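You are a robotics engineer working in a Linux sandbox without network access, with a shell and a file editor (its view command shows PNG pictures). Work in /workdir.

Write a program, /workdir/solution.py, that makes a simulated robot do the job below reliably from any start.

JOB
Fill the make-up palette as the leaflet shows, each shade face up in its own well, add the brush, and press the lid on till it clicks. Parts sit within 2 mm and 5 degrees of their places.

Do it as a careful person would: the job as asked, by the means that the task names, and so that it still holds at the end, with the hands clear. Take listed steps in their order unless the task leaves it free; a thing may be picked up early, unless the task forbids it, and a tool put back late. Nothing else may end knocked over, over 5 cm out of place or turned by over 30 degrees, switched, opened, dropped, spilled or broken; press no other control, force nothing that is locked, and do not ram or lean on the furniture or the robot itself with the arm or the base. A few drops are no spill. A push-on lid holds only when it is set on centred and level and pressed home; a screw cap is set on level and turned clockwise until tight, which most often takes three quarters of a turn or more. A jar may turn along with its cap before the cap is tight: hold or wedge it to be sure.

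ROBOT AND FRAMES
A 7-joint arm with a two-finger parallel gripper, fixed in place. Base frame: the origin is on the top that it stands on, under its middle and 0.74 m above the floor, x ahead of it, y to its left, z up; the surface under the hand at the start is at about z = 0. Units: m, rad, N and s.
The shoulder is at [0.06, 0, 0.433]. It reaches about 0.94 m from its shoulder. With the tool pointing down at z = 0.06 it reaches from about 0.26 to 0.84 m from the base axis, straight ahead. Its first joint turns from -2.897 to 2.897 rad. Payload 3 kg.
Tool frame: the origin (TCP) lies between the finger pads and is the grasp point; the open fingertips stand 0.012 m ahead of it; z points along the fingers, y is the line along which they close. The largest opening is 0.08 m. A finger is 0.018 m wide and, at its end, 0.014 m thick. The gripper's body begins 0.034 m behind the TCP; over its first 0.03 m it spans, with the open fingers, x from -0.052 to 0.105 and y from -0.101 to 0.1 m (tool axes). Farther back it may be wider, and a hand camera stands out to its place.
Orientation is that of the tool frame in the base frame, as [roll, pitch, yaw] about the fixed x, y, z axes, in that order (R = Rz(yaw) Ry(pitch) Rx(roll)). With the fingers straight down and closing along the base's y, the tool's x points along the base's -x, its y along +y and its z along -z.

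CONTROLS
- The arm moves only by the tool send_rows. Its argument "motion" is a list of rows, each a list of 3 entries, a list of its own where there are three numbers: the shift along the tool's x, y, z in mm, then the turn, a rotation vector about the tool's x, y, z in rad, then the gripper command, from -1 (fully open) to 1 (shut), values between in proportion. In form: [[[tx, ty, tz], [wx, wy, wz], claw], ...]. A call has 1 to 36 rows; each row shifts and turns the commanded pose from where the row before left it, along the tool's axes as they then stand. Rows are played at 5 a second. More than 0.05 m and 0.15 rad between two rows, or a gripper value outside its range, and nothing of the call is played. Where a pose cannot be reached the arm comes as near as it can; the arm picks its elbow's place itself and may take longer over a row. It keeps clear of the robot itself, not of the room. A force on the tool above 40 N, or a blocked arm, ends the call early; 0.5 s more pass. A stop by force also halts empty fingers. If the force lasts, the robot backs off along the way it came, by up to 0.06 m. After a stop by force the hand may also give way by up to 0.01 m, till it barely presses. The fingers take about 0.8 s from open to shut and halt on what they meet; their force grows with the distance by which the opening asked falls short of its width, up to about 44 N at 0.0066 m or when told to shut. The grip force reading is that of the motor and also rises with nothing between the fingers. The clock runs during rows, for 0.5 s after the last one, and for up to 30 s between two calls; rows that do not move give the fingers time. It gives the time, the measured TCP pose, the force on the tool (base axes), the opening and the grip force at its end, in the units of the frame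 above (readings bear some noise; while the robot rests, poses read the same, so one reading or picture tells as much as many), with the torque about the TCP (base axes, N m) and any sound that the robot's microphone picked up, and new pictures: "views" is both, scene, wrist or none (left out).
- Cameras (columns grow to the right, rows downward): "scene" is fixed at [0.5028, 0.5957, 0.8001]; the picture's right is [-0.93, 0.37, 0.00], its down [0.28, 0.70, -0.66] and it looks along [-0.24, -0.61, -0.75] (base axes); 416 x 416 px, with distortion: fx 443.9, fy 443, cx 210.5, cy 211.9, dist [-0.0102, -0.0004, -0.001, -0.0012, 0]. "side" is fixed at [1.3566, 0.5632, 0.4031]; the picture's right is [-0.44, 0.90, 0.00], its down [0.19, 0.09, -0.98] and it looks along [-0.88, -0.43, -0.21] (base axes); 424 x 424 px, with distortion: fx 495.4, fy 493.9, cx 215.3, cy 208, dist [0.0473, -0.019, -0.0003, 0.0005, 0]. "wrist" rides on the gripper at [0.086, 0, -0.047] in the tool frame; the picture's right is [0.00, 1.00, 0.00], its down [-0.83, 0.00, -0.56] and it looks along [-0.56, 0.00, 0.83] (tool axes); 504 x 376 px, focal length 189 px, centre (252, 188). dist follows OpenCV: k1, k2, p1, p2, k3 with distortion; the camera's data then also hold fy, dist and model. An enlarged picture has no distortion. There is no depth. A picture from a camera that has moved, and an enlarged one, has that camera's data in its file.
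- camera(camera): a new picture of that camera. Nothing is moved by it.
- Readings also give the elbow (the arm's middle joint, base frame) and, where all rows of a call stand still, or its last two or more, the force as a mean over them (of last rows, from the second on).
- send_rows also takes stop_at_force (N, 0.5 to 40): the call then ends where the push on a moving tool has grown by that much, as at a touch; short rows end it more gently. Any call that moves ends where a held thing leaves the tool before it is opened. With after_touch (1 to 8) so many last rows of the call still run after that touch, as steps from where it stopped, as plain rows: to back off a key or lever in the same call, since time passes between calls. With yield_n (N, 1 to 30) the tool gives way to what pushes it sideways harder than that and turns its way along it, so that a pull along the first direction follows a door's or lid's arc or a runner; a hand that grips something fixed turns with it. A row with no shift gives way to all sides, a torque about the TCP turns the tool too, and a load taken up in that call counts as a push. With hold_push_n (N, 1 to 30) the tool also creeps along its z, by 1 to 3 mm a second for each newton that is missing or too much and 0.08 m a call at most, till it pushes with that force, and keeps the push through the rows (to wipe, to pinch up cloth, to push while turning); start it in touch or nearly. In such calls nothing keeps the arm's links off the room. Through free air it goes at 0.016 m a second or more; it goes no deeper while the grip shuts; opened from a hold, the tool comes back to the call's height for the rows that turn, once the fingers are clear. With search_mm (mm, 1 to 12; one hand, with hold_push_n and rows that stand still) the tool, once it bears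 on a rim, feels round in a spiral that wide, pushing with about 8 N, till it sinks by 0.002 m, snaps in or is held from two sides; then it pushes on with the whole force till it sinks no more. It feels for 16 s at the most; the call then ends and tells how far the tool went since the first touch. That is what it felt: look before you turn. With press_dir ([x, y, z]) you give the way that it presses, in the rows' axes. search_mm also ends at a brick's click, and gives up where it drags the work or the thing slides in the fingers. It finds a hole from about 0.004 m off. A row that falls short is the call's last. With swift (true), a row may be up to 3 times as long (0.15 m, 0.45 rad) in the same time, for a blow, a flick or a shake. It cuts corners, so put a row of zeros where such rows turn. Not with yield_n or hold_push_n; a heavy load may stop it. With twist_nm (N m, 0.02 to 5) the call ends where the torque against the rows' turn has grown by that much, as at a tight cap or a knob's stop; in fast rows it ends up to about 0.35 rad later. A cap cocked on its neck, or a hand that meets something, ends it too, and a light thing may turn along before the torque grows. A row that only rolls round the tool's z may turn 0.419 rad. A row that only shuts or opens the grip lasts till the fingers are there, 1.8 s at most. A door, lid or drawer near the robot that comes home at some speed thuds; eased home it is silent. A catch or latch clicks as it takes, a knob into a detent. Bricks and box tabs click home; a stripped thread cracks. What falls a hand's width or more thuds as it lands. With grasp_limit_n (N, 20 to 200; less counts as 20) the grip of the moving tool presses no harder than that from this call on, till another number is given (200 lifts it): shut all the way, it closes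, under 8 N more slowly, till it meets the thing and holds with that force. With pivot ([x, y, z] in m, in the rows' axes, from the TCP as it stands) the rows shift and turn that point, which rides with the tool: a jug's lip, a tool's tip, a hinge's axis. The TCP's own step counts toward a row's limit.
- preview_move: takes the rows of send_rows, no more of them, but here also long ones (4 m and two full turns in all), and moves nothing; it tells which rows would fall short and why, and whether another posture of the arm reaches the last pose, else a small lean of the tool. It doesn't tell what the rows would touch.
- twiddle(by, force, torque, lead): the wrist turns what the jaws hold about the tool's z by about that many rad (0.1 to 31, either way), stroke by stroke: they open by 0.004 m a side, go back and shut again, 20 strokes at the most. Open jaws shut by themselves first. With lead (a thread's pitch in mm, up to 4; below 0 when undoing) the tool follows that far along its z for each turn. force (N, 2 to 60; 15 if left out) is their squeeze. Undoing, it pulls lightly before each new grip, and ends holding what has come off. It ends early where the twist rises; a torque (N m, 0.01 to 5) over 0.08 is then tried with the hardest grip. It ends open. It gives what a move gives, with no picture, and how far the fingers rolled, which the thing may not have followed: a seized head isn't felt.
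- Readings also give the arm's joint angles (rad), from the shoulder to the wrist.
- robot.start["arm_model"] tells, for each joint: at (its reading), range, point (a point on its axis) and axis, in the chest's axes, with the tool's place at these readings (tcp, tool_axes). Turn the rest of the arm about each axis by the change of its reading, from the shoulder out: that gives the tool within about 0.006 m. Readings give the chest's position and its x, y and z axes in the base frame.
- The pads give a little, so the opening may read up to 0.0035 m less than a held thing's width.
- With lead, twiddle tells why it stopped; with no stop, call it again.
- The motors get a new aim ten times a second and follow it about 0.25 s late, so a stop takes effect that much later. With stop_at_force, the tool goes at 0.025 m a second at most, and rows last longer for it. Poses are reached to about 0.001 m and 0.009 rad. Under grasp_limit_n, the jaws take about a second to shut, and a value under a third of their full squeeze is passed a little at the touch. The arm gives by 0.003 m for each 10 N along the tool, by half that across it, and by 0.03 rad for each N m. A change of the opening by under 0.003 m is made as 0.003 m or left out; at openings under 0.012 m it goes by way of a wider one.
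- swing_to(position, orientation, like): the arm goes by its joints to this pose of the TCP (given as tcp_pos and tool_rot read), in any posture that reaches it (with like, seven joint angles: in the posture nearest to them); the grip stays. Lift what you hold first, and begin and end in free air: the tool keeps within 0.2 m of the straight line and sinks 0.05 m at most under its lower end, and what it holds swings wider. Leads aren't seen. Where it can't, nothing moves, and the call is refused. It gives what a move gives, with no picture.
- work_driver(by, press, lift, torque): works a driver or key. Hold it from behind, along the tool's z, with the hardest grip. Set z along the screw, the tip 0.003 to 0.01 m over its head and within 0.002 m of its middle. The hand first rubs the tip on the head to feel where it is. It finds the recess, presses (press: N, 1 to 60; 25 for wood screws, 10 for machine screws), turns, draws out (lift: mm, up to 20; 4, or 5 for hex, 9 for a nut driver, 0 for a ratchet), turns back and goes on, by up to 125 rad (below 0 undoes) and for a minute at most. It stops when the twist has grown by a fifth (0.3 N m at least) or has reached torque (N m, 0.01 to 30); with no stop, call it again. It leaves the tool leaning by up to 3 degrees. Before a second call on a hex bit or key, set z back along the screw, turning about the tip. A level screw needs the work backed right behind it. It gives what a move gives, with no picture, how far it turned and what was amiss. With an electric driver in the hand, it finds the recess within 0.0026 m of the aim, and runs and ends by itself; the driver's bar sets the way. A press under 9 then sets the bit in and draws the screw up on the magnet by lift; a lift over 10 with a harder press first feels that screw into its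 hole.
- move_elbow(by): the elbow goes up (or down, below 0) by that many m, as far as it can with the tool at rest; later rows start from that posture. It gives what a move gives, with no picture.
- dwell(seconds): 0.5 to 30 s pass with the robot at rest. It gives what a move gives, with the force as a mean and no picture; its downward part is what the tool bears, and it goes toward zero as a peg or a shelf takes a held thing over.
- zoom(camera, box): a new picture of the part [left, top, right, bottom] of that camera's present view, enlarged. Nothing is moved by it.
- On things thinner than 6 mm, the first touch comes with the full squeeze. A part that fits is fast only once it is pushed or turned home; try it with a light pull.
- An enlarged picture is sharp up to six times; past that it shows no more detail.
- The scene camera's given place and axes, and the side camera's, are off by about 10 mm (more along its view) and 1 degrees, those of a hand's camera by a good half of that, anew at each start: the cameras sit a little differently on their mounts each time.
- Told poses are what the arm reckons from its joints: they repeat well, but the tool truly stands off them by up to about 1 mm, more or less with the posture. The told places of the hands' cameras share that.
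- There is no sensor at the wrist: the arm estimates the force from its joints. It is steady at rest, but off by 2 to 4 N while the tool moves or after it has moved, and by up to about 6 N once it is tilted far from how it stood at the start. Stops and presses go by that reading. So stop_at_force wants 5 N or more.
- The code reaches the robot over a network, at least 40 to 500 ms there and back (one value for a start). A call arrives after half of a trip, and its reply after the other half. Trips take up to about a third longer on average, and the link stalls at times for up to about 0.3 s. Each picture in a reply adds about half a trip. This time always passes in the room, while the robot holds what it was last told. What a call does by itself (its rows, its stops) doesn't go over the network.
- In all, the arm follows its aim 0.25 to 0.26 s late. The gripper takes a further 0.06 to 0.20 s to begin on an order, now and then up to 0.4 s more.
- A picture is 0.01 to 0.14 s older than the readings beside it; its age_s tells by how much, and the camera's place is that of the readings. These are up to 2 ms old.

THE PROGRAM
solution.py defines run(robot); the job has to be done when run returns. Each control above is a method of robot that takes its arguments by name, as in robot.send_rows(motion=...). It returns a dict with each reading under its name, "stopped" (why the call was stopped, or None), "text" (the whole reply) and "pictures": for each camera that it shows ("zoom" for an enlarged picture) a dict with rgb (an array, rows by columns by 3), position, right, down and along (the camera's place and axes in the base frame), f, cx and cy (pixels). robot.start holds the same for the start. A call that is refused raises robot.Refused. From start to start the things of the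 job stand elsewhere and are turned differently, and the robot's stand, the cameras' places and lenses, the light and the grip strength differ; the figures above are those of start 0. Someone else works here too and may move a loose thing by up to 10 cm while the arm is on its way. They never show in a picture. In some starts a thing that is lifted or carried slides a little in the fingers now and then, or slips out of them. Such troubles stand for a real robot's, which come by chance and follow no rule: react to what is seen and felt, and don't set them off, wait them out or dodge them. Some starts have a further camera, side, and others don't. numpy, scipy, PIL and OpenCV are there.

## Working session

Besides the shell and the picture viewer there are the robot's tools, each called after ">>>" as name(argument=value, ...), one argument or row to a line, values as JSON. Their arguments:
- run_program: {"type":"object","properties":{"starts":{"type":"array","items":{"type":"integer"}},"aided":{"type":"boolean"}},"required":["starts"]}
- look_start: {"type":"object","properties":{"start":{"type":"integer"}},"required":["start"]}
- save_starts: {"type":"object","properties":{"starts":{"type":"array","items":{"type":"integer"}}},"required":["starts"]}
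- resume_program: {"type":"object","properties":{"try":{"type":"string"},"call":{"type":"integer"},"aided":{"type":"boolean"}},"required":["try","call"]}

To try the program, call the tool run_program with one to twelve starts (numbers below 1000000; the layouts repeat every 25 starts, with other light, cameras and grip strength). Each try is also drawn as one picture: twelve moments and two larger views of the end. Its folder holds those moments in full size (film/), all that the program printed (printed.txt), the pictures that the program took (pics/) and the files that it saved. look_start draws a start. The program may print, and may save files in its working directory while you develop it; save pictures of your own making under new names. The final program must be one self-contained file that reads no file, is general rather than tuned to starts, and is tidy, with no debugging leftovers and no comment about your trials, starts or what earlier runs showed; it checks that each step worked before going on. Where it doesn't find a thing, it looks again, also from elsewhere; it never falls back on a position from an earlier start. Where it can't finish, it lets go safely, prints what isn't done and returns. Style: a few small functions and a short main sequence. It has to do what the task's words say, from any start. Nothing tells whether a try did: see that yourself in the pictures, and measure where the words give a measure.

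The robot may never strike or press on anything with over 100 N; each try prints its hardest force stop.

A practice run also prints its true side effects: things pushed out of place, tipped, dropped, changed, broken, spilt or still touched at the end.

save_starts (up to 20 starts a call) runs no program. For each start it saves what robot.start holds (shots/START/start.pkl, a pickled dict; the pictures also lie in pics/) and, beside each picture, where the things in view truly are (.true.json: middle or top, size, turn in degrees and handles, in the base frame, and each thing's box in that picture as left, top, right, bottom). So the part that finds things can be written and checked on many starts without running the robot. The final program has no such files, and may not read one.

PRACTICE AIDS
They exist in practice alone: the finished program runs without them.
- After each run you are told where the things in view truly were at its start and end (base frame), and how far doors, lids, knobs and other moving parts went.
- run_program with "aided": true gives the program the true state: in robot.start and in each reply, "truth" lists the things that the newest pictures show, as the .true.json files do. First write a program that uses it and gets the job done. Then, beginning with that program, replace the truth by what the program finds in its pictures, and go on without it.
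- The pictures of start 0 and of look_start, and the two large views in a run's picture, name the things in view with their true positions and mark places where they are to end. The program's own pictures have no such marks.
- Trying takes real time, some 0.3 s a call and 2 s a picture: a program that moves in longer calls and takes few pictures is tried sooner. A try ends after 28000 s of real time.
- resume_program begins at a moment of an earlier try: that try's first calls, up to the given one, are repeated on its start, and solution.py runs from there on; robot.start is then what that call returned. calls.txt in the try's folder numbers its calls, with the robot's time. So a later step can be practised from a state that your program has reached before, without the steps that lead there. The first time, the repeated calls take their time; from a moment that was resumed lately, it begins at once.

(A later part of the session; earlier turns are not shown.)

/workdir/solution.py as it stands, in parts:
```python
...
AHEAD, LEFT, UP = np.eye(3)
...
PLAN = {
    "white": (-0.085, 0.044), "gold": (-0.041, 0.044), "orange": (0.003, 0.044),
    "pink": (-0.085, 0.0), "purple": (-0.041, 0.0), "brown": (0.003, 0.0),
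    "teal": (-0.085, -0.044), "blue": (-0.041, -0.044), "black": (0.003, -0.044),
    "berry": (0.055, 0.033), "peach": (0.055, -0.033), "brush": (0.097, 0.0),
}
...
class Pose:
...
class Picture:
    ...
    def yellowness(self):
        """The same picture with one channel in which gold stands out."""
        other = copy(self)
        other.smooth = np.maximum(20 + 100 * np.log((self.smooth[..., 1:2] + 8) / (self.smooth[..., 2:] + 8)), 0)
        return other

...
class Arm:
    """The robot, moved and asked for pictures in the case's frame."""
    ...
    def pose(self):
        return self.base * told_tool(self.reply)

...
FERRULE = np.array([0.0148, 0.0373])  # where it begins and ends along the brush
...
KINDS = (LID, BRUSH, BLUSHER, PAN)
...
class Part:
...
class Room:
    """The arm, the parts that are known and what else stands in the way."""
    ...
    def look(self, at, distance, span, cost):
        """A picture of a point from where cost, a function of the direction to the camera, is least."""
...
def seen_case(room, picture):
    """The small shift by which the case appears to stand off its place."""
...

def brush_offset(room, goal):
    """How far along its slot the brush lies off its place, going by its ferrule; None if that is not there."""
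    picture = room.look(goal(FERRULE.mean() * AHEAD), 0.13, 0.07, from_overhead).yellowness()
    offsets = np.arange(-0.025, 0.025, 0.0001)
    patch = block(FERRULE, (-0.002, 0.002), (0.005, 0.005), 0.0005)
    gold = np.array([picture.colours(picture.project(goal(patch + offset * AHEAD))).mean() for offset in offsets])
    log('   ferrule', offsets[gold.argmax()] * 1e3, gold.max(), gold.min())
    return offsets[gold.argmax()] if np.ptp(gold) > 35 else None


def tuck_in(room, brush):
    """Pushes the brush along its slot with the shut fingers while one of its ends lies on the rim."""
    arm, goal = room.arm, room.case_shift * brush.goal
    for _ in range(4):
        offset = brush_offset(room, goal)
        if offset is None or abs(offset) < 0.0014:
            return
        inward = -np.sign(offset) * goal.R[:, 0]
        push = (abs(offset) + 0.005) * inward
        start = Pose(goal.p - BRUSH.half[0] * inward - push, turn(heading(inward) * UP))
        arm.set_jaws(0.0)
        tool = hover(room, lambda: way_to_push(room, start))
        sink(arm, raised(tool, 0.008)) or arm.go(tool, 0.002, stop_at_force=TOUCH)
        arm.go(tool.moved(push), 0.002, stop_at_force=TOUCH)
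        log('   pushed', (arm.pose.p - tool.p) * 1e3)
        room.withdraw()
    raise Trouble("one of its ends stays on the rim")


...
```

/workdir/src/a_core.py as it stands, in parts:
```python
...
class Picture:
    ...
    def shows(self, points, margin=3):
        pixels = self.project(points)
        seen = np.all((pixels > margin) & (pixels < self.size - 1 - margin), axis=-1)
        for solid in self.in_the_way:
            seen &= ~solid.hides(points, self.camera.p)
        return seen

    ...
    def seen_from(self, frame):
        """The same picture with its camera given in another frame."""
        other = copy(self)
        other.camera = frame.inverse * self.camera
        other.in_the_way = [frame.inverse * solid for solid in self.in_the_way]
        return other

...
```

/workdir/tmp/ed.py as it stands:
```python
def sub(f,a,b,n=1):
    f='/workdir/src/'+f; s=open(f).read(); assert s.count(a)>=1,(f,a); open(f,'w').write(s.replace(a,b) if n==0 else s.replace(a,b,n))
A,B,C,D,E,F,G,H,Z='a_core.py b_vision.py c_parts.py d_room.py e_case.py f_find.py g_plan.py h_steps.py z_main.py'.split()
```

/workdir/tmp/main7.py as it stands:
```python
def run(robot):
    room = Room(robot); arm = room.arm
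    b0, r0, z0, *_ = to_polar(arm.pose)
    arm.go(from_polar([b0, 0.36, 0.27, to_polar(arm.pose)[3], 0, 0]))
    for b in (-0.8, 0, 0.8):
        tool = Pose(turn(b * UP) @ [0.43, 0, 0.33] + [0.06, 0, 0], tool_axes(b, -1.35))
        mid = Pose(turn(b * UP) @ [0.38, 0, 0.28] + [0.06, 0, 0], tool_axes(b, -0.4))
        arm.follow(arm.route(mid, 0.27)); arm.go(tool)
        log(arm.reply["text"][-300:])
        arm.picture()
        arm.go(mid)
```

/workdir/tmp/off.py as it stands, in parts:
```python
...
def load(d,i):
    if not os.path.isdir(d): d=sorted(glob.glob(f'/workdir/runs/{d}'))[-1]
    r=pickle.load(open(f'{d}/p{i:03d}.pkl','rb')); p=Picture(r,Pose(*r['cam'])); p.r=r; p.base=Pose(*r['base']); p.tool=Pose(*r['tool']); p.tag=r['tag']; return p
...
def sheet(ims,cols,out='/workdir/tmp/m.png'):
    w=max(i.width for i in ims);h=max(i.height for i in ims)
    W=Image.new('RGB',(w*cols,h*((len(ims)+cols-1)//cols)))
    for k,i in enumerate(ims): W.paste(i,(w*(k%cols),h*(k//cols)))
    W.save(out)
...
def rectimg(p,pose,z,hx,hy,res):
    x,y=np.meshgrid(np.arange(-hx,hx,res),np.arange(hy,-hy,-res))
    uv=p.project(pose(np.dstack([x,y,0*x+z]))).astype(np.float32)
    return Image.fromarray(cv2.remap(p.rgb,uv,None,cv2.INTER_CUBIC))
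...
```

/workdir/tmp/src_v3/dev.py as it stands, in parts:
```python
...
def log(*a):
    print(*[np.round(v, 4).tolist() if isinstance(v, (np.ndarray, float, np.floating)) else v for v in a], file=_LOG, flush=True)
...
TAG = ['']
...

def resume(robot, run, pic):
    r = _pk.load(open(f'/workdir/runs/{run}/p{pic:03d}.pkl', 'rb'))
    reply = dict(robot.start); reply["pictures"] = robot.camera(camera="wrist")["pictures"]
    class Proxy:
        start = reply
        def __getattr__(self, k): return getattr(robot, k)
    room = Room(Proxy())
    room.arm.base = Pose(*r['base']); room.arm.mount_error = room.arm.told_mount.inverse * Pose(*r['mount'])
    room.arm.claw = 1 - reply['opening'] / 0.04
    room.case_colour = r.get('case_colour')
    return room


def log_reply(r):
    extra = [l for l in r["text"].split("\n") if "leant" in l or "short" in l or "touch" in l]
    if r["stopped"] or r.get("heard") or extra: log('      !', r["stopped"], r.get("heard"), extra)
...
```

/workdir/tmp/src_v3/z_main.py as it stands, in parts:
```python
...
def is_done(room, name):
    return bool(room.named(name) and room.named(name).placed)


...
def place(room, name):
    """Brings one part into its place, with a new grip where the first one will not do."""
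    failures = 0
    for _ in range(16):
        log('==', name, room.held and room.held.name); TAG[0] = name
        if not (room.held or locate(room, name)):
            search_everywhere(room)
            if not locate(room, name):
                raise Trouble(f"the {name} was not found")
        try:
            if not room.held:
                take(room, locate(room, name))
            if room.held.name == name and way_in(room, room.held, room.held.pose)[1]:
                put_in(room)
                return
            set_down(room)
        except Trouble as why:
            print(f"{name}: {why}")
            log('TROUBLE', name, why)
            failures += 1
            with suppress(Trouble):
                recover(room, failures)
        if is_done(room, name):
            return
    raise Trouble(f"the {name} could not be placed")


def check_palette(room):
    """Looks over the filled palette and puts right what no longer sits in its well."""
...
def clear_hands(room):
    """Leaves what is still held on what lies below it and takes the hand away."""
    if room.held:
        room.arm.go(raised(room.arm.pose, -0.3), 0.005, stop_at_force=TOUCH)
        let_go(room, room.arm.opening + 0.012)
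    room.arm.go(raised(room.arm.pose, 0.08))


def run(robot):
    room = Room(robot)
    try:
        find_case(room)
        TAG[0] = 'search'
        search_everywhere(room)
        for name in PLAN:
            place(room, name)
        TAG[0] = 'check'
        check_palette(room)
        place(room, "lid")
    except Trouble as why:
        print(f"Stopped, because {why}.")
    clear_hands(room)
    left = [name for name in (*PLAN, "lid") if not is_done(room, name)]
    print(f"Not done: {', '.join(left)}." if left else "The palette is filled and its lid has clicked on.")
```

```bash
cd /workdir; cat > tmp/e.py <<'E'
exec(open('/workdir/tmp/ed.py').read())
sub(Z,"log('==', name, room.held and room.held.name); TAG[0] = name","log_state(room, name)")
sub(Z,"TAG[0] = 'search'","log_state(room, 'search')")
sub(Z,"TAG[0] = 'check'","log_state(room, 'check')")
sub(H,'''def brush_offset(room, goal):
    """How far along its slot the brush lies off its place, going by its ferrule; None if that is not there."""
    picture = room.look(goal(FERRULE.mean() * AHEAD), 0.13, 0.07, from_overhead).yellowness()
''','''def brush_offset(picture, goal):
    """How far along its slot the brush lies off its place, going by its ferrule; None if that is not there."""
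''')
sub(H,'''    arm, goal = room.arm, room.case_shift * brush.goal
    for _ in range(4):
        offset = brush_offset(room, goal)
''','''    arm = room.arm
    for _ in range(4):
        picture = room.look(brush.goal.p - 0.015 * AHEAD, 0.17, 0.17, from_overhead)
        room.case_shift = seen_case(room, picture)
        goal = room.case_shift * brush.goal
        offset = brush_offset(picture.yellowness(), goal)
''')
s=open('/workdir/src/dev.py').read()
a=s.index('def resume'); b=s.index('def log_reply')
s=s[:a]+'''CALLS = [0]
class _Counted:
    def __init__(self, robot): self._r = robot; self.start = robot.start; self.Refused = robot.Refused
    def __getattr__(self, k):
        f = getattr(self._r, k)
        def g(**kw):
            CALLS[0] += 1
            return f(**kw)
        return g
_init = Arm.__init__
def _arm_init(self, robot): _init(self, _Counted(robot))
Arm.__init__ = _arm_init
_P = lambda pose: (pose.p, pose.R)
_part = lambda q: q and (KINDS.index(q.kind), _P(q.pose), q.name, q.placed)
def log_state(room, name):
    TAG[0] = name
    log('==', name, room.held and room.held.name, 'call', CALLS[0])
    arm = room.arm
    _pk.dump(dict(parts=[_part(q) for q in room.parts], held=_part(room.held), colour=room.case_colour, shift=_P(room.case_shift),
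                  failed=[_P(f) for f in room.failed], base=_P(arm.base), error=_P(arm.mount_error), told=_P(arm.told_mount), commanded=_P(arm.commanded),
                  claw=arm.claw, lens={k: v for k, v in arm.lens.items()} , reply={k: v for k, v in arm.reply.items() if k != 'pictures'}), open(f's{CALLS[0]:03d}.pkl', 'wb'))
def resume(robot, run, call):
    s = _pk.load(open(f'/workdir/runs/{run}/s{call:03d}.pkl', 'rb'))
    class Proxy:
        start = {**s['reply'], 'pictures': {'wrist': s['lens']}}
        def __getattr__(self, k): return getattr(robot, k)
    room = Room(Proxy()); arm = room.arm
    part = lambda q: q and Part(KINDS[q[0]], Pose(*q[1]), q[2], q[3])
    room.parts, room.held, room.case_colour, room.case_shift = [part(q) for q in s['parts']], part(s['held']), s['colour'], Pose(*s['shift'])
    arm.base, arm.mount_error, arm.told_mount, arm.commanded, arm.claw = Pose(*s['base']), Pose(*s['error']), Pose(*s['told']), Pose(*s['commanded']), s['claw']
    CALLS[0] = call
    return room


'''+s[b:]
open('/workdir/src/dev.py','w').write(s)
E
python3 tmp/e.py && ./build.sh; cat > tmp/res.sh <<'E'
#!/bin/bash
# res.sh RUN CALL [extra python run before]  -> solution.py that goes on from that state
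cd /workdir; { cat src/z_main.py; cat <<P
def run(robot):
    room = resume(robot, '$1', $2)
    ${3:-pass}
    try:
        for name in (${4:-*PLAN, 'lid'},):
            if name == 'lid' and not is_done(room, name): check_palette(room)
            if not is_done(room, name): place(room, name)
    except Trouble as why:
        print(f"Stopped, because {why}.")
    clear_hands(room)
    print([name for name in (*PLAN, "lid") if not is_done(room, name)])
P
} > tmp/res_main.py; ./build.sh tmp/res_main.py
E
chmod +x tmp/res.sh
```

```text
1680 solution.py
```

>>> run_program(
  starts=[12,15,16,17,18,19],
)

```text
start 12: the program ran to its end; ended at 504 s after 353 calls; force stops 0; side effects: none; picture: runs/023_start12/film.png
truly, at the start (base frame, m): white eyeshadow pan middle [0.179, 0.776, 0.014], turned -169.0 degrees; gold eyeshadow pan middle [0.309, 0.583, 0.024], turned -178.0 degrees; orange eyeshadow pan middle [0.186, 0.697, 0.024], turned -61.0 degrees; pink eyeshadow pan middle [0.302, 0.716, 0.024], turned -173.0 degrees; purple eyeshadow pan middle [0.252, 0.731, 0.024], turned 5.0 degrees; brown eyeshadow pan middle [0.092, 0.659, 0.006], turned 81.0 degrees; teal eyeshadow pan middle [0.176, 0.623, 0.024], turned -1.0 degrees; blue eyeshadow pan middle [0.101, 0.501, 0.006], turned -19.0 degrees; black eyeshadow pan middle [0.432, 0.644, 0.024], turned -39.0 degrees; berry blusher pan middle [0.13, 0.44, 0.021], turned -113.0 degrees; peach blusher pan middle [0.246, 0.026, 0.018], turned 0.0 degrees; small eyeshadow brush middle [0.444, 0.448, 0.024], turned -112.0 degrees; clear palette lid middle [0.396, 0.157, 0.036], turned -90.0 degrees; empty palette case middle [0.266, 0.4, 0.025], turned -90.0 degrees; palette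 work board middle [0.306, 0.4, 0.013], turned -90.0 degrees
truly, at the end (base frame, m): white eyeshadow pan middle [0.31, 0.485, 0.033], turned 1.0 degrees; gold eyeshadow pan middle [0.31, 0.441, 0.033], turned 179.0 degrees; orange eyeshadow pan middle [0.31, 0.398, 0.033], turned -87.0 degrees; pink eyeshadow pan middle [0.266, 0.485, 0.033], turned -158.0 degrees; purple eyeshadow pan middle [0.266, 0.441, 0.033], turned 15.0 degrees; brown eyeshadow pan middle [0.266, 0.397, 0.033], turned 76.0 degrees; teal eyeshadow pan middle [0.222, 0.485, 0.033], turned 3.0 degrees; blue eyeshadow pan middle [0.222, 0.44, 0.033], turned -25.0 degrees; black eyeshadow pan middle [0.222, 0.396, 0.033], turned -25.0 degrees; berry blusher pan middle [0.299, 0.345, 0.032], turned -180.0 degrees; peach blusher pan middle [0.246, 0.026, 0.018], turned 0.0 degrees; small eyeshadow brush middle [0.444, 0.448, 0.024], turned -112.0 degrees; clear palette lid middle [0.396, 0.157, 0.036], turned -90.0 degrees; empty palette case middle [0.266, 0.4, 0.025], turned -90.0 degrees; palette work board middle [0.306, 0.4, 0.013], turned -90.0 degrees; palette leaflet middle [0.591, 0.4, 0.133], turned -90.0 degrees
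orange: the arm was stopped on its way (stopped in row 7: the held thing left the tool; the commanded pose is now the measured one)
peach: no grip is free
peach: no grip is free
peach: no grip is free
peach: no grip is free
peach: no grip is free
peach: no grip is free
peach: no grip is free
peach: no grip is free
peach: no grip is free
peach: no grip is free
peach: no grip is free
peach: no grip is free
peach: no grip is free
peach: no grip is free
peach: no grip is free
peach: no grip is free
Stopped, because the peach could not be placed.
Not done: peach, brush, lid.

start 15: the program ran to its end; ended at 573 s after 425 calls; force stops 0; side effects: none; picture: runs/023_start15/film.png
truly, at the start (base frame, m): white eyeshadow pan middle [0.087, 0.593, 0.006], turned -129.0 degrees; gold eyeshadow pan middle [0.431, 0.49, 0.024], turned -167.0 degrees; orange eyeshadow pan middle [0.202, 0.644, 0.024], turned -19.0 degrees; pink eyeshadow pan middle [0.449, 0.669, 0.024], turned 153.0 degrees; purple eyeshadow pan middle [0.118, 0.654, 0.006], turned 21.0 degrees; brown eyeshadow pan middle [0.147, 0.513, 0.024], turned 84.0 degrees; teal eyeshadow pan middle [0.254, 0.778, 0.014], turned -144.0 degrees; blue eyeshadow pan middle [0.127, 0.71, 0.015], turned 134.0 degrees; black eyeshadow pan middle [0.41, 0.747, 0.024], turned 97.0 degrees; berry blusher pan middle [0.191, 0.13, 0.023], turned -92.0 degrees; peach blusher pan middle [0.191, 0.21, 0.023], turned -89.0 degrees; small eyeshadow brush middle [0.38, 0.584, 0.024], turned 128.0 degrees; clear palette lid middle [0.396, 0.157, 0.036], turned -90.0 degrees; palette leaflet middle [0.591, 0.4, 0.133], turned -90.0 degrees; empty palette case middle [0.266, 0.4, 0.025], turned -90.0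 degrees; palette work board middle [0.306, 0.4, 0.013], turned -90.0 degrees
truly, at the end (base frame, m): white eyeshadow pan middle [0.31, 0.485, 0.033], turned -151.0 degrees; gold eyeshadow pan middle [0.31, 0.442, 0.033], turned -171.0 degrees; orange eyeshadow pan middle [0.311, 0.398, 0.033], turned -37.0 degrees; pink eyeshadow pan middle [0.267, 0.485, 0.033], turned -106.0 degrees; purple eyeshadow pan middle [0.267, 0.441, 0.033], turned -49.0 degrees; brown eyeshadow pan middle [0.267, 0.397, 0.033], turned 84.0 degrees; teal eyeshadow pan middle [0.223, 0.485, 0.033], turned -59.0 degrees; blue eyeshadow pan middle [0.223, 0.441, 0.033], turned 100.0 degrees; black eyeshadow pan middle [0.223, 0.397, 0.033], turned 147.0 degrees; berry blusher pan middle [0.3, 0.346, 0.032], turned 180.0 degrees; peach blusher pan middle [0.234, 0.345, 0.032], turned -180.0 degrees; small eyeshadow brush middle [0.268, 0.304, 0.033], turned 0.0 degrees; clear palette lid middle [0.267, 0.4, 0.044], turned -90.0 degrees; empty palette case middle [0.267, 0.4, 0.025], turned -90.0 degrees; palette work board middle [0.306, 0.4, 0.013], turned -90.0 degrees; palette leaflet middle [0.591, 0.4, 0.133], turned -90.0 degrees
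berry: there was no way to its place
The palette is filled and its lid has clicked on.

start 16: the program ran to its end; ended at 514 s after 354 calls; force stops 0; side effects: none; picture: runs/023_start16/film.png
truly, at the start (base frame, m): white eyeshadow pan middle [0.663, -0.162, 0.024], turned -118.0 degrees; gold eyeshadow pan middle [0.183, -0.406, 0.024], turned 41.0 degrees; orange eyeshadow pan middle [0.623, -0.242, 0.024], turned -157.0 degrees; pink eyeshadow pan middle [0.532, -0.312, 0.024], turned 114.0 degrees; purple eyeshadow pan middle [0.518, -0.137, 0.024], turned -141.0 degrees; brown eyeshadow pan middle [0.578, -0.103, 0.006], turned 64.0 degrees; teal eyeshadow pan middle [0.42, -0.094, 0.006], turned 127.0 degrees; blue eyeshadow pan middle [0.629, -0.104, 0.006], turned -85.0 degrees; black eyeshadow pan middle [0.602, -0.392, 0.024], turned 95.0 degrees; berry blusher pan middle [0.03, -0.191, 0.023], turned 178.0 degrees; peach blusher pan middle [0.11, -0.191, 0.023], turned -179.0 degrees; small eyeshadow brush middle [0.49, -0.397, 0.024], turned -170.0 degrees; clear palette lid middle [-0.008, -0.436, 0.033], turned 87.0 degrees; palette leaflet middle [0.3, -0.591, 0.133], turned 180.0 degrees; empty palette case middle [0.3, -0.266, 0.025], turned 180.0 degrees; palette work board middle [0.3, -0.306, 0.013], turned 180.0 degrees
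truly, at the end (base frame, m): white eyeshadow pan middle [0.386, -0.311, 0.033], turned -150.0 degrees; gold eyeshadow pan middle [0.341, -0.311, 0.033], turned 69.0 degrees; orange eyeshadow pan middle [0.298, -0.311, 0.033], turned 167.0 degrees; pink eyeshadow pan middle [0.385, -0.267, 0.033], turned 144.0 degrees; purple eyeshadow pan middle [0.341, -0.267, 0.033], turned -128.0 degrees; brown eyeshadow pan middle [0.297, -0.267, 0.033], turned 79.0 degrees; teal eyeshadow pan middle [0.386, -0.223, 0.033], turned 131.0 degrees; blue eyeshadow pan middle [0.341, -0.223, 0.033], turned -106.0 degrees; black eyeshadow pan middle [0.298, -0.223, 0.033], turned 124.0 degrees; berry blusher pan middle [0.246, -0.3, 0.032], turned -90.0 degrees; peach blusher pan middle [0.246, -0.234, 0.032], turned -90.0 degrees; small eyeshadow brush middle [0.204, -0.266, 0.033], turned -90.0 degrees; clear palette lid middle [0.3, -0.267, 0.044], turned -180.0 degrees; empty palette case middle [0.3, -0.267, 0.025], turned 180.0 degrees; palette work board middle [0.3, -0.306, 0.013], turned 180.0 degrees; palette leaflet middle [0.4, -0.593, 0.133], turned 177.0 degrees
The palette is filled and its lid has clicked on.

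start 17: the program ran to its end; ended at 763 s after 438 calls; force stops 0; side effects: none; picture: runs/023_start17/film.png
truly, at the start (base frame, m): white eyeshadow pan middle [0.28, 0.102, 0.015], turned -20.0 degrees; gold eyeshadow pan middle [0.489, -0.067, 0.024], turned -175.0 degrees; orange eyeshadow pan middle [0.321, 0.142, 0.015], turned 142.0 degrees; pink eyeshadow pan middle [0.535, 0.105, 0.024], turned -148.0 degrees; purple eyeshadow pan middle [0.328, 0.052, 0.024], turned 27.0 degrees; brown eyeshadow pan middle [0.443, 0.132, 0.024], turned -46.0 degrees; teal eyeshadow pan middle [0.369, 0.223, 0.005], turned -162.0 degrees; blue eyeshadow pan middle [0.187, 0.05, 0.006], turned -50.0 degrees; black eyeshadow pan middle [0.552, -0.019, 0.024], turned 51.0 degrees; berry blusher pan middle [0.015, -0.255, 0.023], turned -137.0 degrees; peach blusher pan middle [0.071, -0.199, 0.023], turned -134.0 degrees; small eyeshadow brush middle [0.4, -0.218, 0.024], turned -149.0 degrees; clear palette lid middle [0.114, -0.395, 0.036], turned -134.0 degrees; empty palette case middle [0.259, -0.117, 0.025], turned -135.0 degrees; palette work board middle [0.287, -0.146, 0.013], turned -135.0 degrees; purple pyjama shorts middle [0.654, 0.315, 0.034], its own corners (two of the hem, then the upper outer ends) [[0.63, 0.355, 0.001], [0.544, 0.257, 0.001], [0.619, 0.184, 0.006], [0.742, 0.271, 0.002]], the middle of its top edge [0.615, 0.248, 0.001], 18% lying open
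truly, at the end (base frame, m): white eyeshadow pan middle [0.35, -0.089, 0.033], turned -127.0 degrees; gold eyeshadow pan middle [0.319, -0.121, 0.033], turned 176.0 degrees; orange eyeshadow pan middle [0.288, -0.152, 0.033], turned 20.0 degrees; pink eyeshadow pan middle [0.319, -0.058, 0.033], turned 158.0 degrees; purple eyeshadow pan middle [0.287, -0.089, 0.033], turned -35.0 degrees; brown eyeshadow pan middle [0.257, -0.121, 0.033], turned -130.0 degrees; teal eyeshadow pan middle [0.288, -0.027, 0.033], turned -22.0 degrees; blue eyeshadow pan middle [0.256, -0.059, 0.033], turned 105.0 degrees; black eyeshadow pan middle [0.225, -0.09, 0.033], turned -2.0 degrees; berry blusher pan middle [0.244, -0.181, 0.032], turned -45.0 degrees; peach blusher pan middle [0.197, -0.135, 0.032], turned -45.0 degrees; small eyeshadow brush middle [0.192, -0.188, 0.033], turned -45.0 degrees; clear palette lid middle [0.259, -0.118, 0.044], turned -135.0 degrees; empty palette case middle [0.259, -0.118, 0.025], turned -135.0 degrees; palette work board middle [0.287, -0.146, 0.013], turned -135.0 degrees; palette leaflet middle [0.488, -0.347, 0.133], turned -135.0 degrees
The palette is filled and its lid has clicked on.

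start 18: the program ran to its end; ended at 593 s after 416 calls; force stops 0; side effects: none; picture: runs/023_start18/film.png
truly, at the start (base frame, m): white eyeshadow pan middle [0.139, 0.502, 0.024], turned 179.0 degrees; gold eyeshadow pan middle [0.416, 0.621, 0.024], turned 115.0 degrees; orange eyeshadow pan middle [0.164, 0.777, 0.014], turned 103.0 degrees; pink eyeshadow pan middle [0.363, 0.752, 0.024], turned 128.0 degrees; purple eyeshadow pan middle [0.203, 0.574, 0.024], turned 52.0 degrees; brown eyeshadow pan middle [0.151, 0.568, 0.024], turned -98.0 degrees; teal eyeshadow pan middle [0.112, 0.685, 0.006], turned -10.0 degrees; blue eyeshadow pan middle [0.23, 0.71, 0.024], turned -75.0 degrees; black eyeshadow pan middle [0.421, 0.731, 0.024], turned 145.0 degrees; berry blusher pan middle [0.191, 0.13, 0.023], turned -92.0 degrees; peach blusher pan middle [0.089, 0.44, 0.005], turned 87.0 degrees; small eyeshadow brush middle [0.414, 0.537, 0.024], turned 37.0 degrees; clear palette lid middle [0.396, 0.157, 0.036], turned -90.0 degrees; empty palette case middle [0.266, 0.4, 0.025], turned -90.0 degrees; palette work board middle [0.306, 0.4, 0.013], turned -90.0 degrees
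truly, at the end (base frame, m): white eyeshadow pan middle [0.311, 0.485, 0.033], turned 159.0 degrees; gold eyeshadow pan middle [0.311, 0.441, 0.033], turned 121.0 degrees; orange eyeshadow pan middle [0.311, 0.397, 0.033], turned 117.0 degrees; pink eyeshadow pan middle [0.267, 0.485, 0.033], turned -180.0 degrees; purple eyeshadow pan middle [0.267, 0.442, 0.033], turned 53.0 degrees; brown eyeshadow pan middle [0.267, 0.398, 0.033], turned -91.0 degrees; teal eyeshadow pan middle [0.223, 0.485, 0.033], turned -52.0 degrees; blue eyeshadow pan middle [0.223, 0.441, 0.033], turned -66.0 degrees; black eyeshadow pan middle [0.223, 0.397, 0.033], turned -161.0 degrees; berry blusher pan middle [0.299, 0.345, 0.032], turned -180.0 degrees; peach blusher pan middle [0.234, 0.345, 0.032], turned 0.0 degrees; small eyeshadow brush middle [0.268, 0.303, 0.033], turned 0.0 degrees; clear palette lid middle [0.267, 0.4, 0.044], turned -90.0 degrees; empty palette case middle [0.267, 0.4, 0.025], turned -90.0 degrees; palette work board middle [0.306, 0.4, 0.013], turned -90.0 degrees; palette leaflet middle [0.592, 0.366, 0.133], turned -90.0 degrees
berry: there was no way to its place
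The palette is filled and its lid has clicked on.

start 19: the program ran to its end; ended at 3135 s after 1142 calls; force stops 0; side effects: none; picture: runs/023_start19/film.png
truly, at the start (base frame, m): white eyeshadow pan middle [0.271, 0.422, 0.024], turned 174.0 degrees; gold eyeshadow pan middle [0.449, 0.303, 0.024], turned -1.0 degrees; orange eyeshadow pan middle [0.102, 0.23, 0.006], turned 155.0 degrees; pink eyeshadow pan middle [0.387, 0.418, 0.024], turned 64.0 degrees; purple eyeshadow pan middle [0.237, 0.351, 0.024], turned 20.0 degrees; brown eyeshadow pan middle [0.209, 0.504, 0.005], turned -173.0 degrees; teal eyeshadow pan middle [0.096, 0.394, 0.006], turned 58.0 degrees; blue eyeshadow pan middle [0.165, 0.331, 0.024], turned -116.0 degrees; black eyeshadow pan middle [0.376, 0.351, 0.024], turned 10.0 degrees; berry blusher pan middle [0.191, -0.17, 0.023], turned -92.0 degrees; peach blusher pan middle [0.191, -0.09, 0.023], turned -89.0 degrees; small eyeshadow brush middle [0.294, 0.308, 0.024], turned -82.0 degrees; clear palette lid middle [0.396, -0.143, 0.036], turned -90.0 degrees; purple pyjama shorts middle [0.24, 0.686, 0.034], its own corners (two of the hem, then the upper outer ends) [[0.194, 0.696, 0.001], [0.203, 0.567, 0.001], [0.307, 0.568, 0.006], [0.333, 0.716, 0.002]], the middle of its top edge [0.26, 0.61, 0.001], 18% lying open
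truly, at the end (base frame, m): white eyeshadow pan middle [0.31, 0.185, 0.033], turned 142.0 degrees; gold eyeshadow pan middle [0.31, 0.142, 0.033], turned 32.0 degrees; orange eyeshadow pan middle [0.102, 0.23, 0.006], turned 155.0 degrees; pink eyeshadow pan middle [0.387, 0.418, 0.024], turned 64.0 degrees; purple eyeshadow pan middle [0.237, 0.351, 0.024], turned 20.0 degrees; brown eyeshadow pan middle [0.179, 0.418, 0.033], turned -120.0 degrees; teal eyeshadow pan middle [0.096, 0.394, 0.006], turned 58.0 degrees; blue eyeshadow pan middle [0.165, 0.331, 0.024], turned -116.0 degrees; black eyeshadow pan middle [0.376, 0.351, 0.024], turned 10.0 degrees; berry blusher pan middle [0.191, -0.17, 0.023], turned -92.0 degrees; peach blusher pan middle [0.191, -0.09, 0.023], turned -89.0 degrees; small eyeshadow brush middle [0.293, 0.308, 0.024], turned -82.0 degrees; clear palette lid middle [0.396, -0.143, 0.036], turned -90.0 degrees; empty palette case middle [0.266, 0.1, 0.025], turned -90.0 degrees; palette work board middle [0.306, 0.1, 0.013], turned -90.0 degrees
orange: it is out of reach
orange: it is out of reach
orange: it is out of reach
orange: it is out of reach
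orange: it is out of reach
orange: it is out of reach
orange: it is out of reach
orange: it is out of reach
orange: it is out of reach
orange: it is out of reach
orange: it is out of reach
orange: it is out of reach
orange: it is out of reach
orange: it is out of reach
Stopped, because the orange could not be placed.
Not done: orange, pink, purple, brown, teal, blue, black, berry, peach, brush, lid.
```

```bash
cd /workdir; grep -h "ferrule\|pushed" runs/023*/log.txt; echo; awk '/== orange/{f=1} f' runs/023_start19/log.txt | grep -v "visit\|shade\| q \[" | head -40 | cut -c1-260; grep "FOUND" runs/023_start19/log.txt | cut -c1-90 | head -30 | tail -18
```

```text
   ferrule 2.1 94.97260284423828 22.51420021057129
   pushed [0.1068, -6.8005, 0.1]
   ferrule 0.7 94.86810302734375 22.9685001373291
   ferrule -0.6 93.67120361328125 23.424400329589844
   ferrule 0.7 87.52899932861328 16.048200607299805
   ferrule 0.7 92.32260131835938 20.413400650024414

== orange None call 612
  plan None cost 6.3312 slant 180.0 hold [0.0, 0.0, 11.0] lean 2.6137 open 0.044 free 6.3
  [pic 170] orange t 945.0 cpu 110.4
   pregrasp [0.2966, 0.0414, 0.0] [0.0, -0.0, -0.0] 0.871
   at grip [-0.0564, 0.3823, -0.3238] [-0.004, 0.0, -0.0002] [0.8, 0.0, -0.7]
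   shut 0.0286 25.7 0.03 [0.5, -0.3, -0.1] [-0.0623, 0.4696, -0.0198]
  [pic 171] orange t 952.0 cpu 110.5
   in hand [-0.1876, -0.8023, 0.8169] [-0.0803, 0.0582, -0.0] 1.0261 [np.float64(0.95), np.float64(0.21), np.float64(0.2), np.float64(0.21)]
      hold [0.0244, -0.757, 11.6429] slide 0.8938
   down [-0.7371, -0.2483, 0.9419] 179.9418 [0.5, -0.4, 1.0]
   opened 0.0415 [0.0, -0.1, -1.3]
  [pic 172] orange t 961.6 cpu 110.7
  inspect white [-0.3207, -0.0903, 0.0243] -> [-0.3206, -0.0902, 0.0238] 177.3699 0.9263
  [pic 173] orange t 965.3 cpu 111.0
     2nd [-0.3205, -0.0901, 0.0237] 177.3666 0.8625
   bottom? 0.8634 0.5531 0.573
FOUND None [-0.3205, -0.0901, 0.0237] 177.3666 138.2957
  [pic 174] orange t 968.8 cpu 111.6
 spot 0.4145 [-0.4431, -0.0531, 0.0173]
  [pic 175] orange t 971.0 cpu 111.8
  inspect white [-0.4431, -0.0531, 0.0173] -> [-0.4601, -0.0556, 0.0121] 45.1793 0.3039
  [pic 176] orange t 974.1 cpu 112.1
     2nd [-0.4655, -0.0659, 0.009] 26.6854 0.2066
 spot 0.3643 [-0.1959, -0.1167, 0.0173]
   untwist [0.223, -0.182, 1.154, 2.84, 0.431, 0.41, -0.592] 977.5
        -> [1.199, -0.087, 0.08, 2.857, 0.017, 0.372, -0.3] 980.1 None
  [pic 177] orange t 981.7 cpu 112.6
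  inspect white [-0.1959, -0.1167, 0.0173] -> [-0.219, -0.1424, 0.0101] 40.8185 0.2528
  [pic 178] orange t 985.7 cpu 112.9
     2nd [-0.2284, -0.1227, 0.0087] 18.4914 0.0
 spot 0.3305 [-0.1707, -0.1503, 0.0173]
  [pic 179] orange t 989.4 cpu 113.4
  inspect white [-0.1707, -0.1503, 0.0173] -> [-0.1509, -0.1446, 0.0271] 86.7685 0.3187
  [pic 180] orange t 994.7 cpu 113.7
     2nd [-0.1472, -0.1636, 0.0162] 103.9916 0.1951
  [pic 181] orange t 997.9 cpu 114.2
 spot 0.4189 [-0.4515, -0.0567, 0.0173]
   untwist [0.623, -0.106, 0.686, 2.852, 0.183, 0.375, -2.878] 999.7
        -> [1.166, -0.086, 0.103, 2.855, 0.023, 0.37, -2.765] 1001.5 None
  [pic 182] orange t 1003.6 cpu 114.4
FOUND brush [-0.2094, 0.0274, 0.024] 0.0001 7.7915
FOUND berry [0.2703, -0.074, 0.0233] 0.0 88.2412
FOUND peach [0.1902, -0.0744, 0.0233] 0.0 1.4443
FOUND blue [-0.231, -0.102, 0.0233] 0.0 -64.454
FOUND white [-0.3225, 0.0046, 0.0233] 0.0 43.573
FOUND black [-0.2515, 0.1093, 0.0233] 0.0 35.0284
FOUND teal [-0.2937, -0.1712, 0.0053] 0.0 12.0929
FOUND purple [-0.2512, -0.03, 0.0233] 0.0 14.9858
FOUND gold [-0.2029, 0.1831, 0.0233] 0.0 26.3255
FOUND pink [-0.3188, 0.1196, 0.0233] 0.0 34.8052
FOUND None [-0.4048, -0.0589, 0.0061] 177.3863 93.5302
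FOUND white [-0.3351, -0.0772, 0.0233] 0.0 -139.7384
FOUND white [-0.1295, -0.1644, 0.0053] 0.0 137.0224
FOUND white [-0.3343, -0.0775, 0.0233] 0.0 26.6085
FOUND white [-0.0858, 0.0434, 0.0314] 0.9082 37.1701
FOUND None [-0.3205, -0.0901, 0.0237] 177.3666 138.2957
FOUND brown [-0.3179, -0.089, 0.0326] 89.5144 60.6605
FOUND orange [-0.1297, -0.1644, 0.0053] 0.0 75.4227
```

```bash
cd /workdir; grep "FOUND peach" runs/023_start12/log.txt; grep -m1 "== peach" runs/023_start12/log.txt; awk '/== berry/{f=1} /== peach/{f=0} f' runs/023_start15/log.txt | grep -v "shade\| q \[" | head -24 | cut -c1-260
```

```text
FOUND peach [0.3738, -0.0202, 0.0175] 37.9324 -0.0307
== peach None call 352
== berry None call 299
  plan berry cost 0.9827 slant 25.0 hold [7.0, 0.0, 12.0] lean 25.0 open 0.06 free 4.4548
   visit [0.2699, -0.0543, 0.087] ok
  [pic 78] berry t 403.1 cpu 51.4
   pregrasp [-0.6609, -1.2288, 0.0] [0.0, -0.0, -0.0036] 0.7157
   at grip [0.1091, -0.286, -0.6395] [-0.0007, -0.0003, 0.002] [0.8, -1.0, 1.0]
   shut 0.0454 27.4 0.046 [0.9, -1.1, 1.1] [0.1518, -0.2862, -0.5485]
   visit [0.0534, 0.033, 0.0777] ok
  [pic 79] berry t 415.1 cpu 51.6
   wells [-0.8084, 0.0312, 0.409] [0.0, -0.0, -0.0002] 0.8424
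   in hand [0.828, 0.02, 5.7117] [-0.0417, 11.7544, 0.0195] 0.9264 [np.float64(0.72), np.float64(0.29), np.float64(0.93), np.float64(0.91)]
      hold [8.0785, 0.0223, 17.0736] slide 4.3707
TROUBLE berry there was no way to its place
== berry berry call 310
  [pic 80] berry t 415.1 cpu 51.7
   in hand [2.9256, -0.0118, -2.3833] [-0.0172, 0.617, 0.0122] 0.8832 [np.float64(0.8), np.float64(0.28), np.float64(0.8), np.float64(0.82)]
      hold [8.2273, -0.0353, 16.9721] slide 0.2303
   visit [-0.2612, -0.034, 0.0758] ok
   down [-0.1402, -0.8573, 0.3733] 9.3717 [2.6, -1.3, 1.9]
   opened 0.0583 [2.1, -0.4, 2.2]
   visit [-0.2633, -0.0349, 0.1084] ok
  [pic 81] berry t 427.8 cpu 52.0
  inspect berry [-0.262, -0.0351, 0.0274] -> [-0.2597, -0.0339, 0.0232] 0.3629 0.9806
   visit [-0.2593, -0.0326, 0.1043] ok
```

```bash
cd /workdir; grep -n -B12 "FOUND white \[-0.1295" runs/023_start19/log.txt | grep -v "visit\| q " | cut -c1-140; grep -n -B8 "FOUND orange" runs/023_start19/log.txt | grep -v "visit\| q " | cut -c1-140; awk '/FOUND orange/{f=1} f' runs/023_start19/log.txt | grep -v "shade\| q \[" | head -26 | cut -c1-250;  awk '/FOUND orange/{f=1} f' runs/023_start19/log.txt | grep preview | sed 's/.*(row [0-9]*: //; s/short by.*rad//' | sort | uniq -c
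```

```text
440-   untwist [-0.546, 0.518, 1.602, 2.772, -0.983, 0.639, -1.723] 471.9
441-        -> [1.133, -0.08, 0.131, 2.845, 0.023, 0.384, -2.423] 475.7 None
442-      preview would fall short: row 8 (row 8: the arm would meet the robot's body; short by 0.027 m and 0.0 rad; no clear posture reache
446-  [pic 88] search t 478.8 cpu 52.2
447-     3rd [-0.1295, -0.1644, 0.0049] 0.4102 0.5368
448-   shade white [-0.0356, -0.0175, -1.0084] -0.2963
449-   bottom? 0.6971 0.7505 0.5593
450:FOUND white [-0.1295, -0.1644, 0.0053] 0.0 137.0224
1271-  [pic 249] orange t 1394.9 cpu 156.8
1272-     2nd [-0.0503, -0.0807, 0.0417] 89.61 0.3281
1273- spot 0.5342 [-0.1544, -0.1478, 0.0173]
1276-  [pic 250] orange t 1400.0 cpu 157.8
1277-  inspect white [-0.1544, -0.1478, 0.0173] -> [-0.1297, -0.1644, 0.0058] 0.7621 0.987
1278-   shade orange [0.5481, -0.5589, -1.0091] -0.4926
1279:FOUND orange [-0.1297, -0.1644, 0.0053] 0.0 75.4227
FOUND orange [-0.1297, -0.1644, 0.0053] 0.0 75.4227
  plan orange cost 0.6007 slant 0.0 hold [4.0, 0.0, 11.0] lean 0.0 open 0.044 free 4.3
      preview would fall short: row 8, 9 (row 8: the arm would meet the robot's body; short by 0.026 m and 0.0 rad; no clear posture reaches the last pose from here)
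   visit [-0.1325, -0.1673, 0.0713] no
  plan orange cost 0.6603 slant 5.0 hold [-4.0, 0.0, 12.0] lean 5.0 open 0.044 free 4.8642
      preview would fall short: row 19, 20 (row 19: the arm would meet the robot's body; short by 0.026 m and 0.0 rad; no clear posture reaches the last pose from here)
   visit [-0.131, -0.1631, 0.0724] no
  plan orange cost 0.6745 slant 5.0 hold [4.0, 0.0, 12.0] lean 5.0 open 0.044 free 4.8642
      preview would fall short: row 20, 21 (row 20: the arm would meet the robot's body; short by 0.026 m and 0.0 rad; no clear posture reaches the last pose from here)
   visit [-0.131, -0.1631, 0.0724] no
  plan orange cost 0.9715 slant 20.0 hold [-4.0, 0.0, 12.0] lean 20.0 open 0.044 free 3.5899
      preview would fall short: row 7, 8, 9 (row 7: the arm would meet the robot's body; short by 0.01 m and 0.0 rad; no clear posture reaches the last pose from here)
   visit [-0.1405, -0.1802, 0.0696] no
  plan orange cost 1.1466 slant 10.0 hold [4.0, 0.0, 12.0] lean 10.0 open 0.037 free 3.0426
      preview would fall short: row 9 (row 9: the arm would meet the robot's body; short by 0.055 m and 0.0 rad; no clear posture reaches the last pose from here)
   visit [-0.1437, -0.1711, 0.0706] no
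  plan orange cost 1.1518 slant 0.0 hold [4.0, 0.0, 11.0] lean 0.0 open 0.037 free 4.3
      preview would fall short: row 25, 26 (row 25: the arm would meet the robot's body; short by 0.013 m and 0.0 rad; no clear posture reaches the last pose from here)
   visit [-0.1258, -0.1654, 0.0713] no
  plan orange cost 1.2039 slant 10.0 hold [0.0, 0.0, 12.0] lean 10.0 open 0.037 free 3.7372
      preview would fall short: row 14 (row 14: the arm would meet the robot's body; short by 0.023 m and 0.0 rad; no clear posture reaches the last pose from here; it does with the tool turned by [-0.524, 0.035, 0.0] rad about the base axes)
   visit [-0.1413, -0.1635, 0.0713] no
  plan orange cost 1.2974 slant 20.0 hold [-4.0, 0.0, 12.0] lean 20.0 open 0.044 free 3.5899
      preview would fall short: row 22, 23 (row 22: the arm would meet the robot's body; short by 0.023 m and 0.0 rad; no clear posture reaches the last pose from here)
   visit [-0.1379, -0.1471, 0.0696] no
TROUBLE orange it is out of reach
     40 the arm would meet the robot's body;  about the base axes)
     72 the arm would meet the robot's body; ; no clear posture reaches the last pose from here)
```

```bash
cd /workdir; ls shots/19/pics shots/2/pics shots/12/pics| grep png; python3 - <<'E'
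from PIL import Image
import os
fs=[f for f in ['/workdir/shots/19/pics/000_scene.png','/workdir/shots/19/pics/000_side.png','/workdir/shots/12/pics/000_scene.png','/workdir/shots/12/pics/000_side.png','/workdir/shots/2/pics/000_side.png','/workdir/runs/023_start19/film/11_3135s.png'] if os.path.exists(f)]
ims=[Image.open(f) for f in fs]; ims=[i.resize((int(i.width*620/i.height),620),Image.LANCZOS) for i in ims]
W=Image.new('RGB',(2000,1240)); x=y=0
for i in ims:
    if x+i.width>2000: x=0;y+=620
    W.paste(i,(x,y)); x+=i.width
W.save('/workdir/tmp/m.png'); print(fs)
E
```

```text
000_scene.png
000_side.png
000_wrist.png
000_scene.png
000_side.png
000_wrist.png
000_scene.png
000_side.png
000_wrist.png
['/workdir/shots/19/pics/000_scene.png', '/workdir/shots/19/pics/000_side.png', '/workdir/shots/12/pics/000_scene.png', '/workdir/shots/12/pics/000_side.png', '/workdir/shots/2/pics/000_side.png', '/workdir/runs/023_start19/film/11_3135s.png']
```

View /workdir/tmp/m.png

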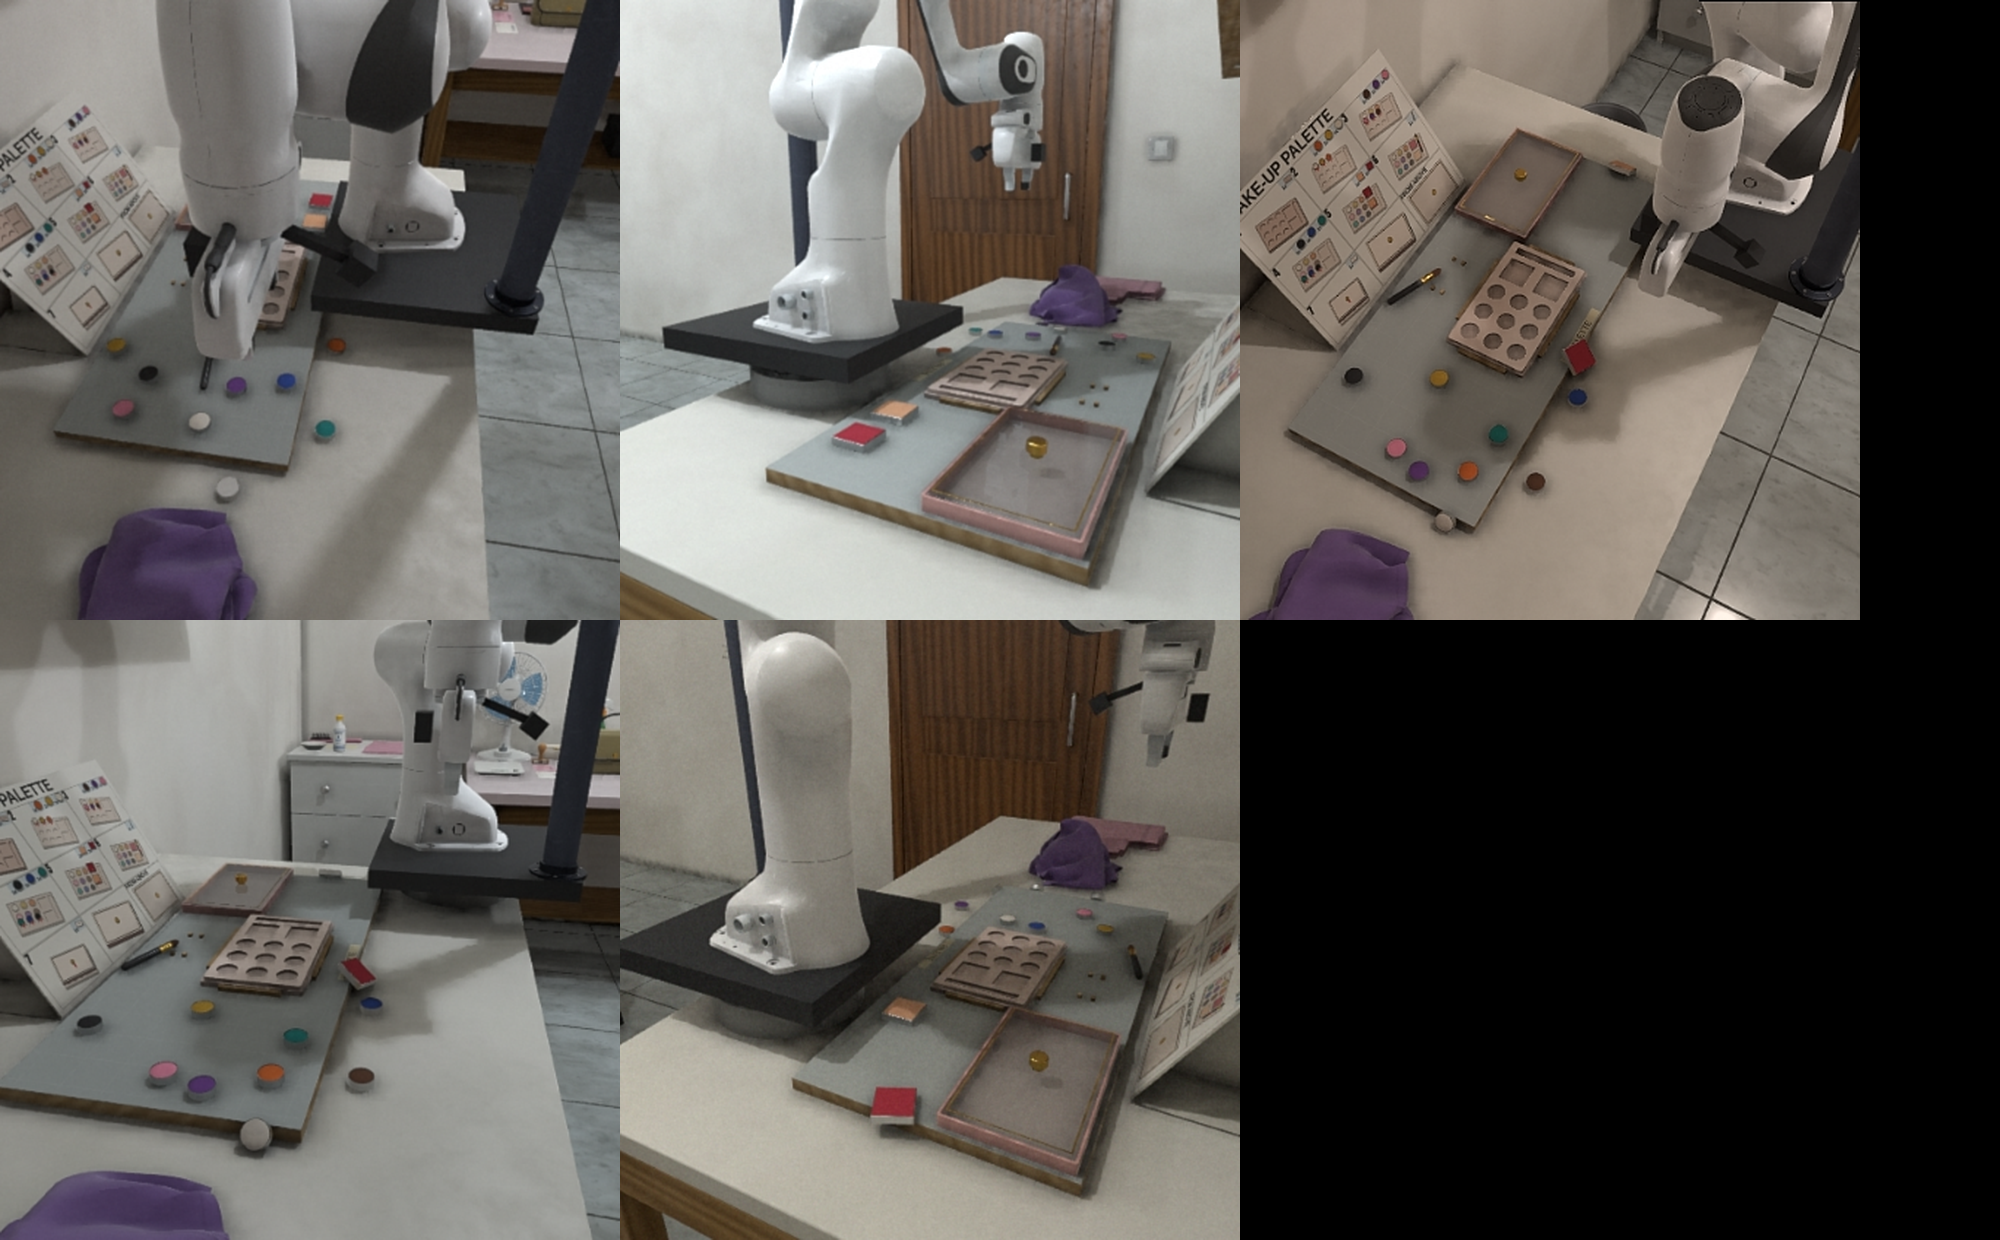

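```bash
cd /workdir; cat > tmp/t1.py <<'E'
exec(open('/workdir/tmp/off.py').read())
ims=[]
P=[load('023_start19',i) for i in range(6,200)]
B=P[3].base
C=[p for p in P if p.shows(B([0.147,0.2,0.1]),40) and p.shows(B([0.147,0.15,0.1]),10) and p.f<400]
print(len(C))
for p in C[:6]:
    q=p.seen_from(B)
    im=rectimg(q,Pose(np.array([0.0,0.15,0.])),0.101,0.25,0.15,0.00075)
    D=ImageDraw.Draw(im)
    for y in (0.13,0.18,0.2,0.22): 
        v=(0.3-y)/0.00075; D.line([0,v,700,v],fill='red'); D.text((2,v),str(y),fill='yellow')
    for x in (-0.2,-0.1,0.147):
        u=(x+0.25)/0.00075; D.line([u,0,u,400],fill='red')
    ims.append(im)
sheet(ims,3)
E
python3 tmp/t1.py
```

```text
2
```

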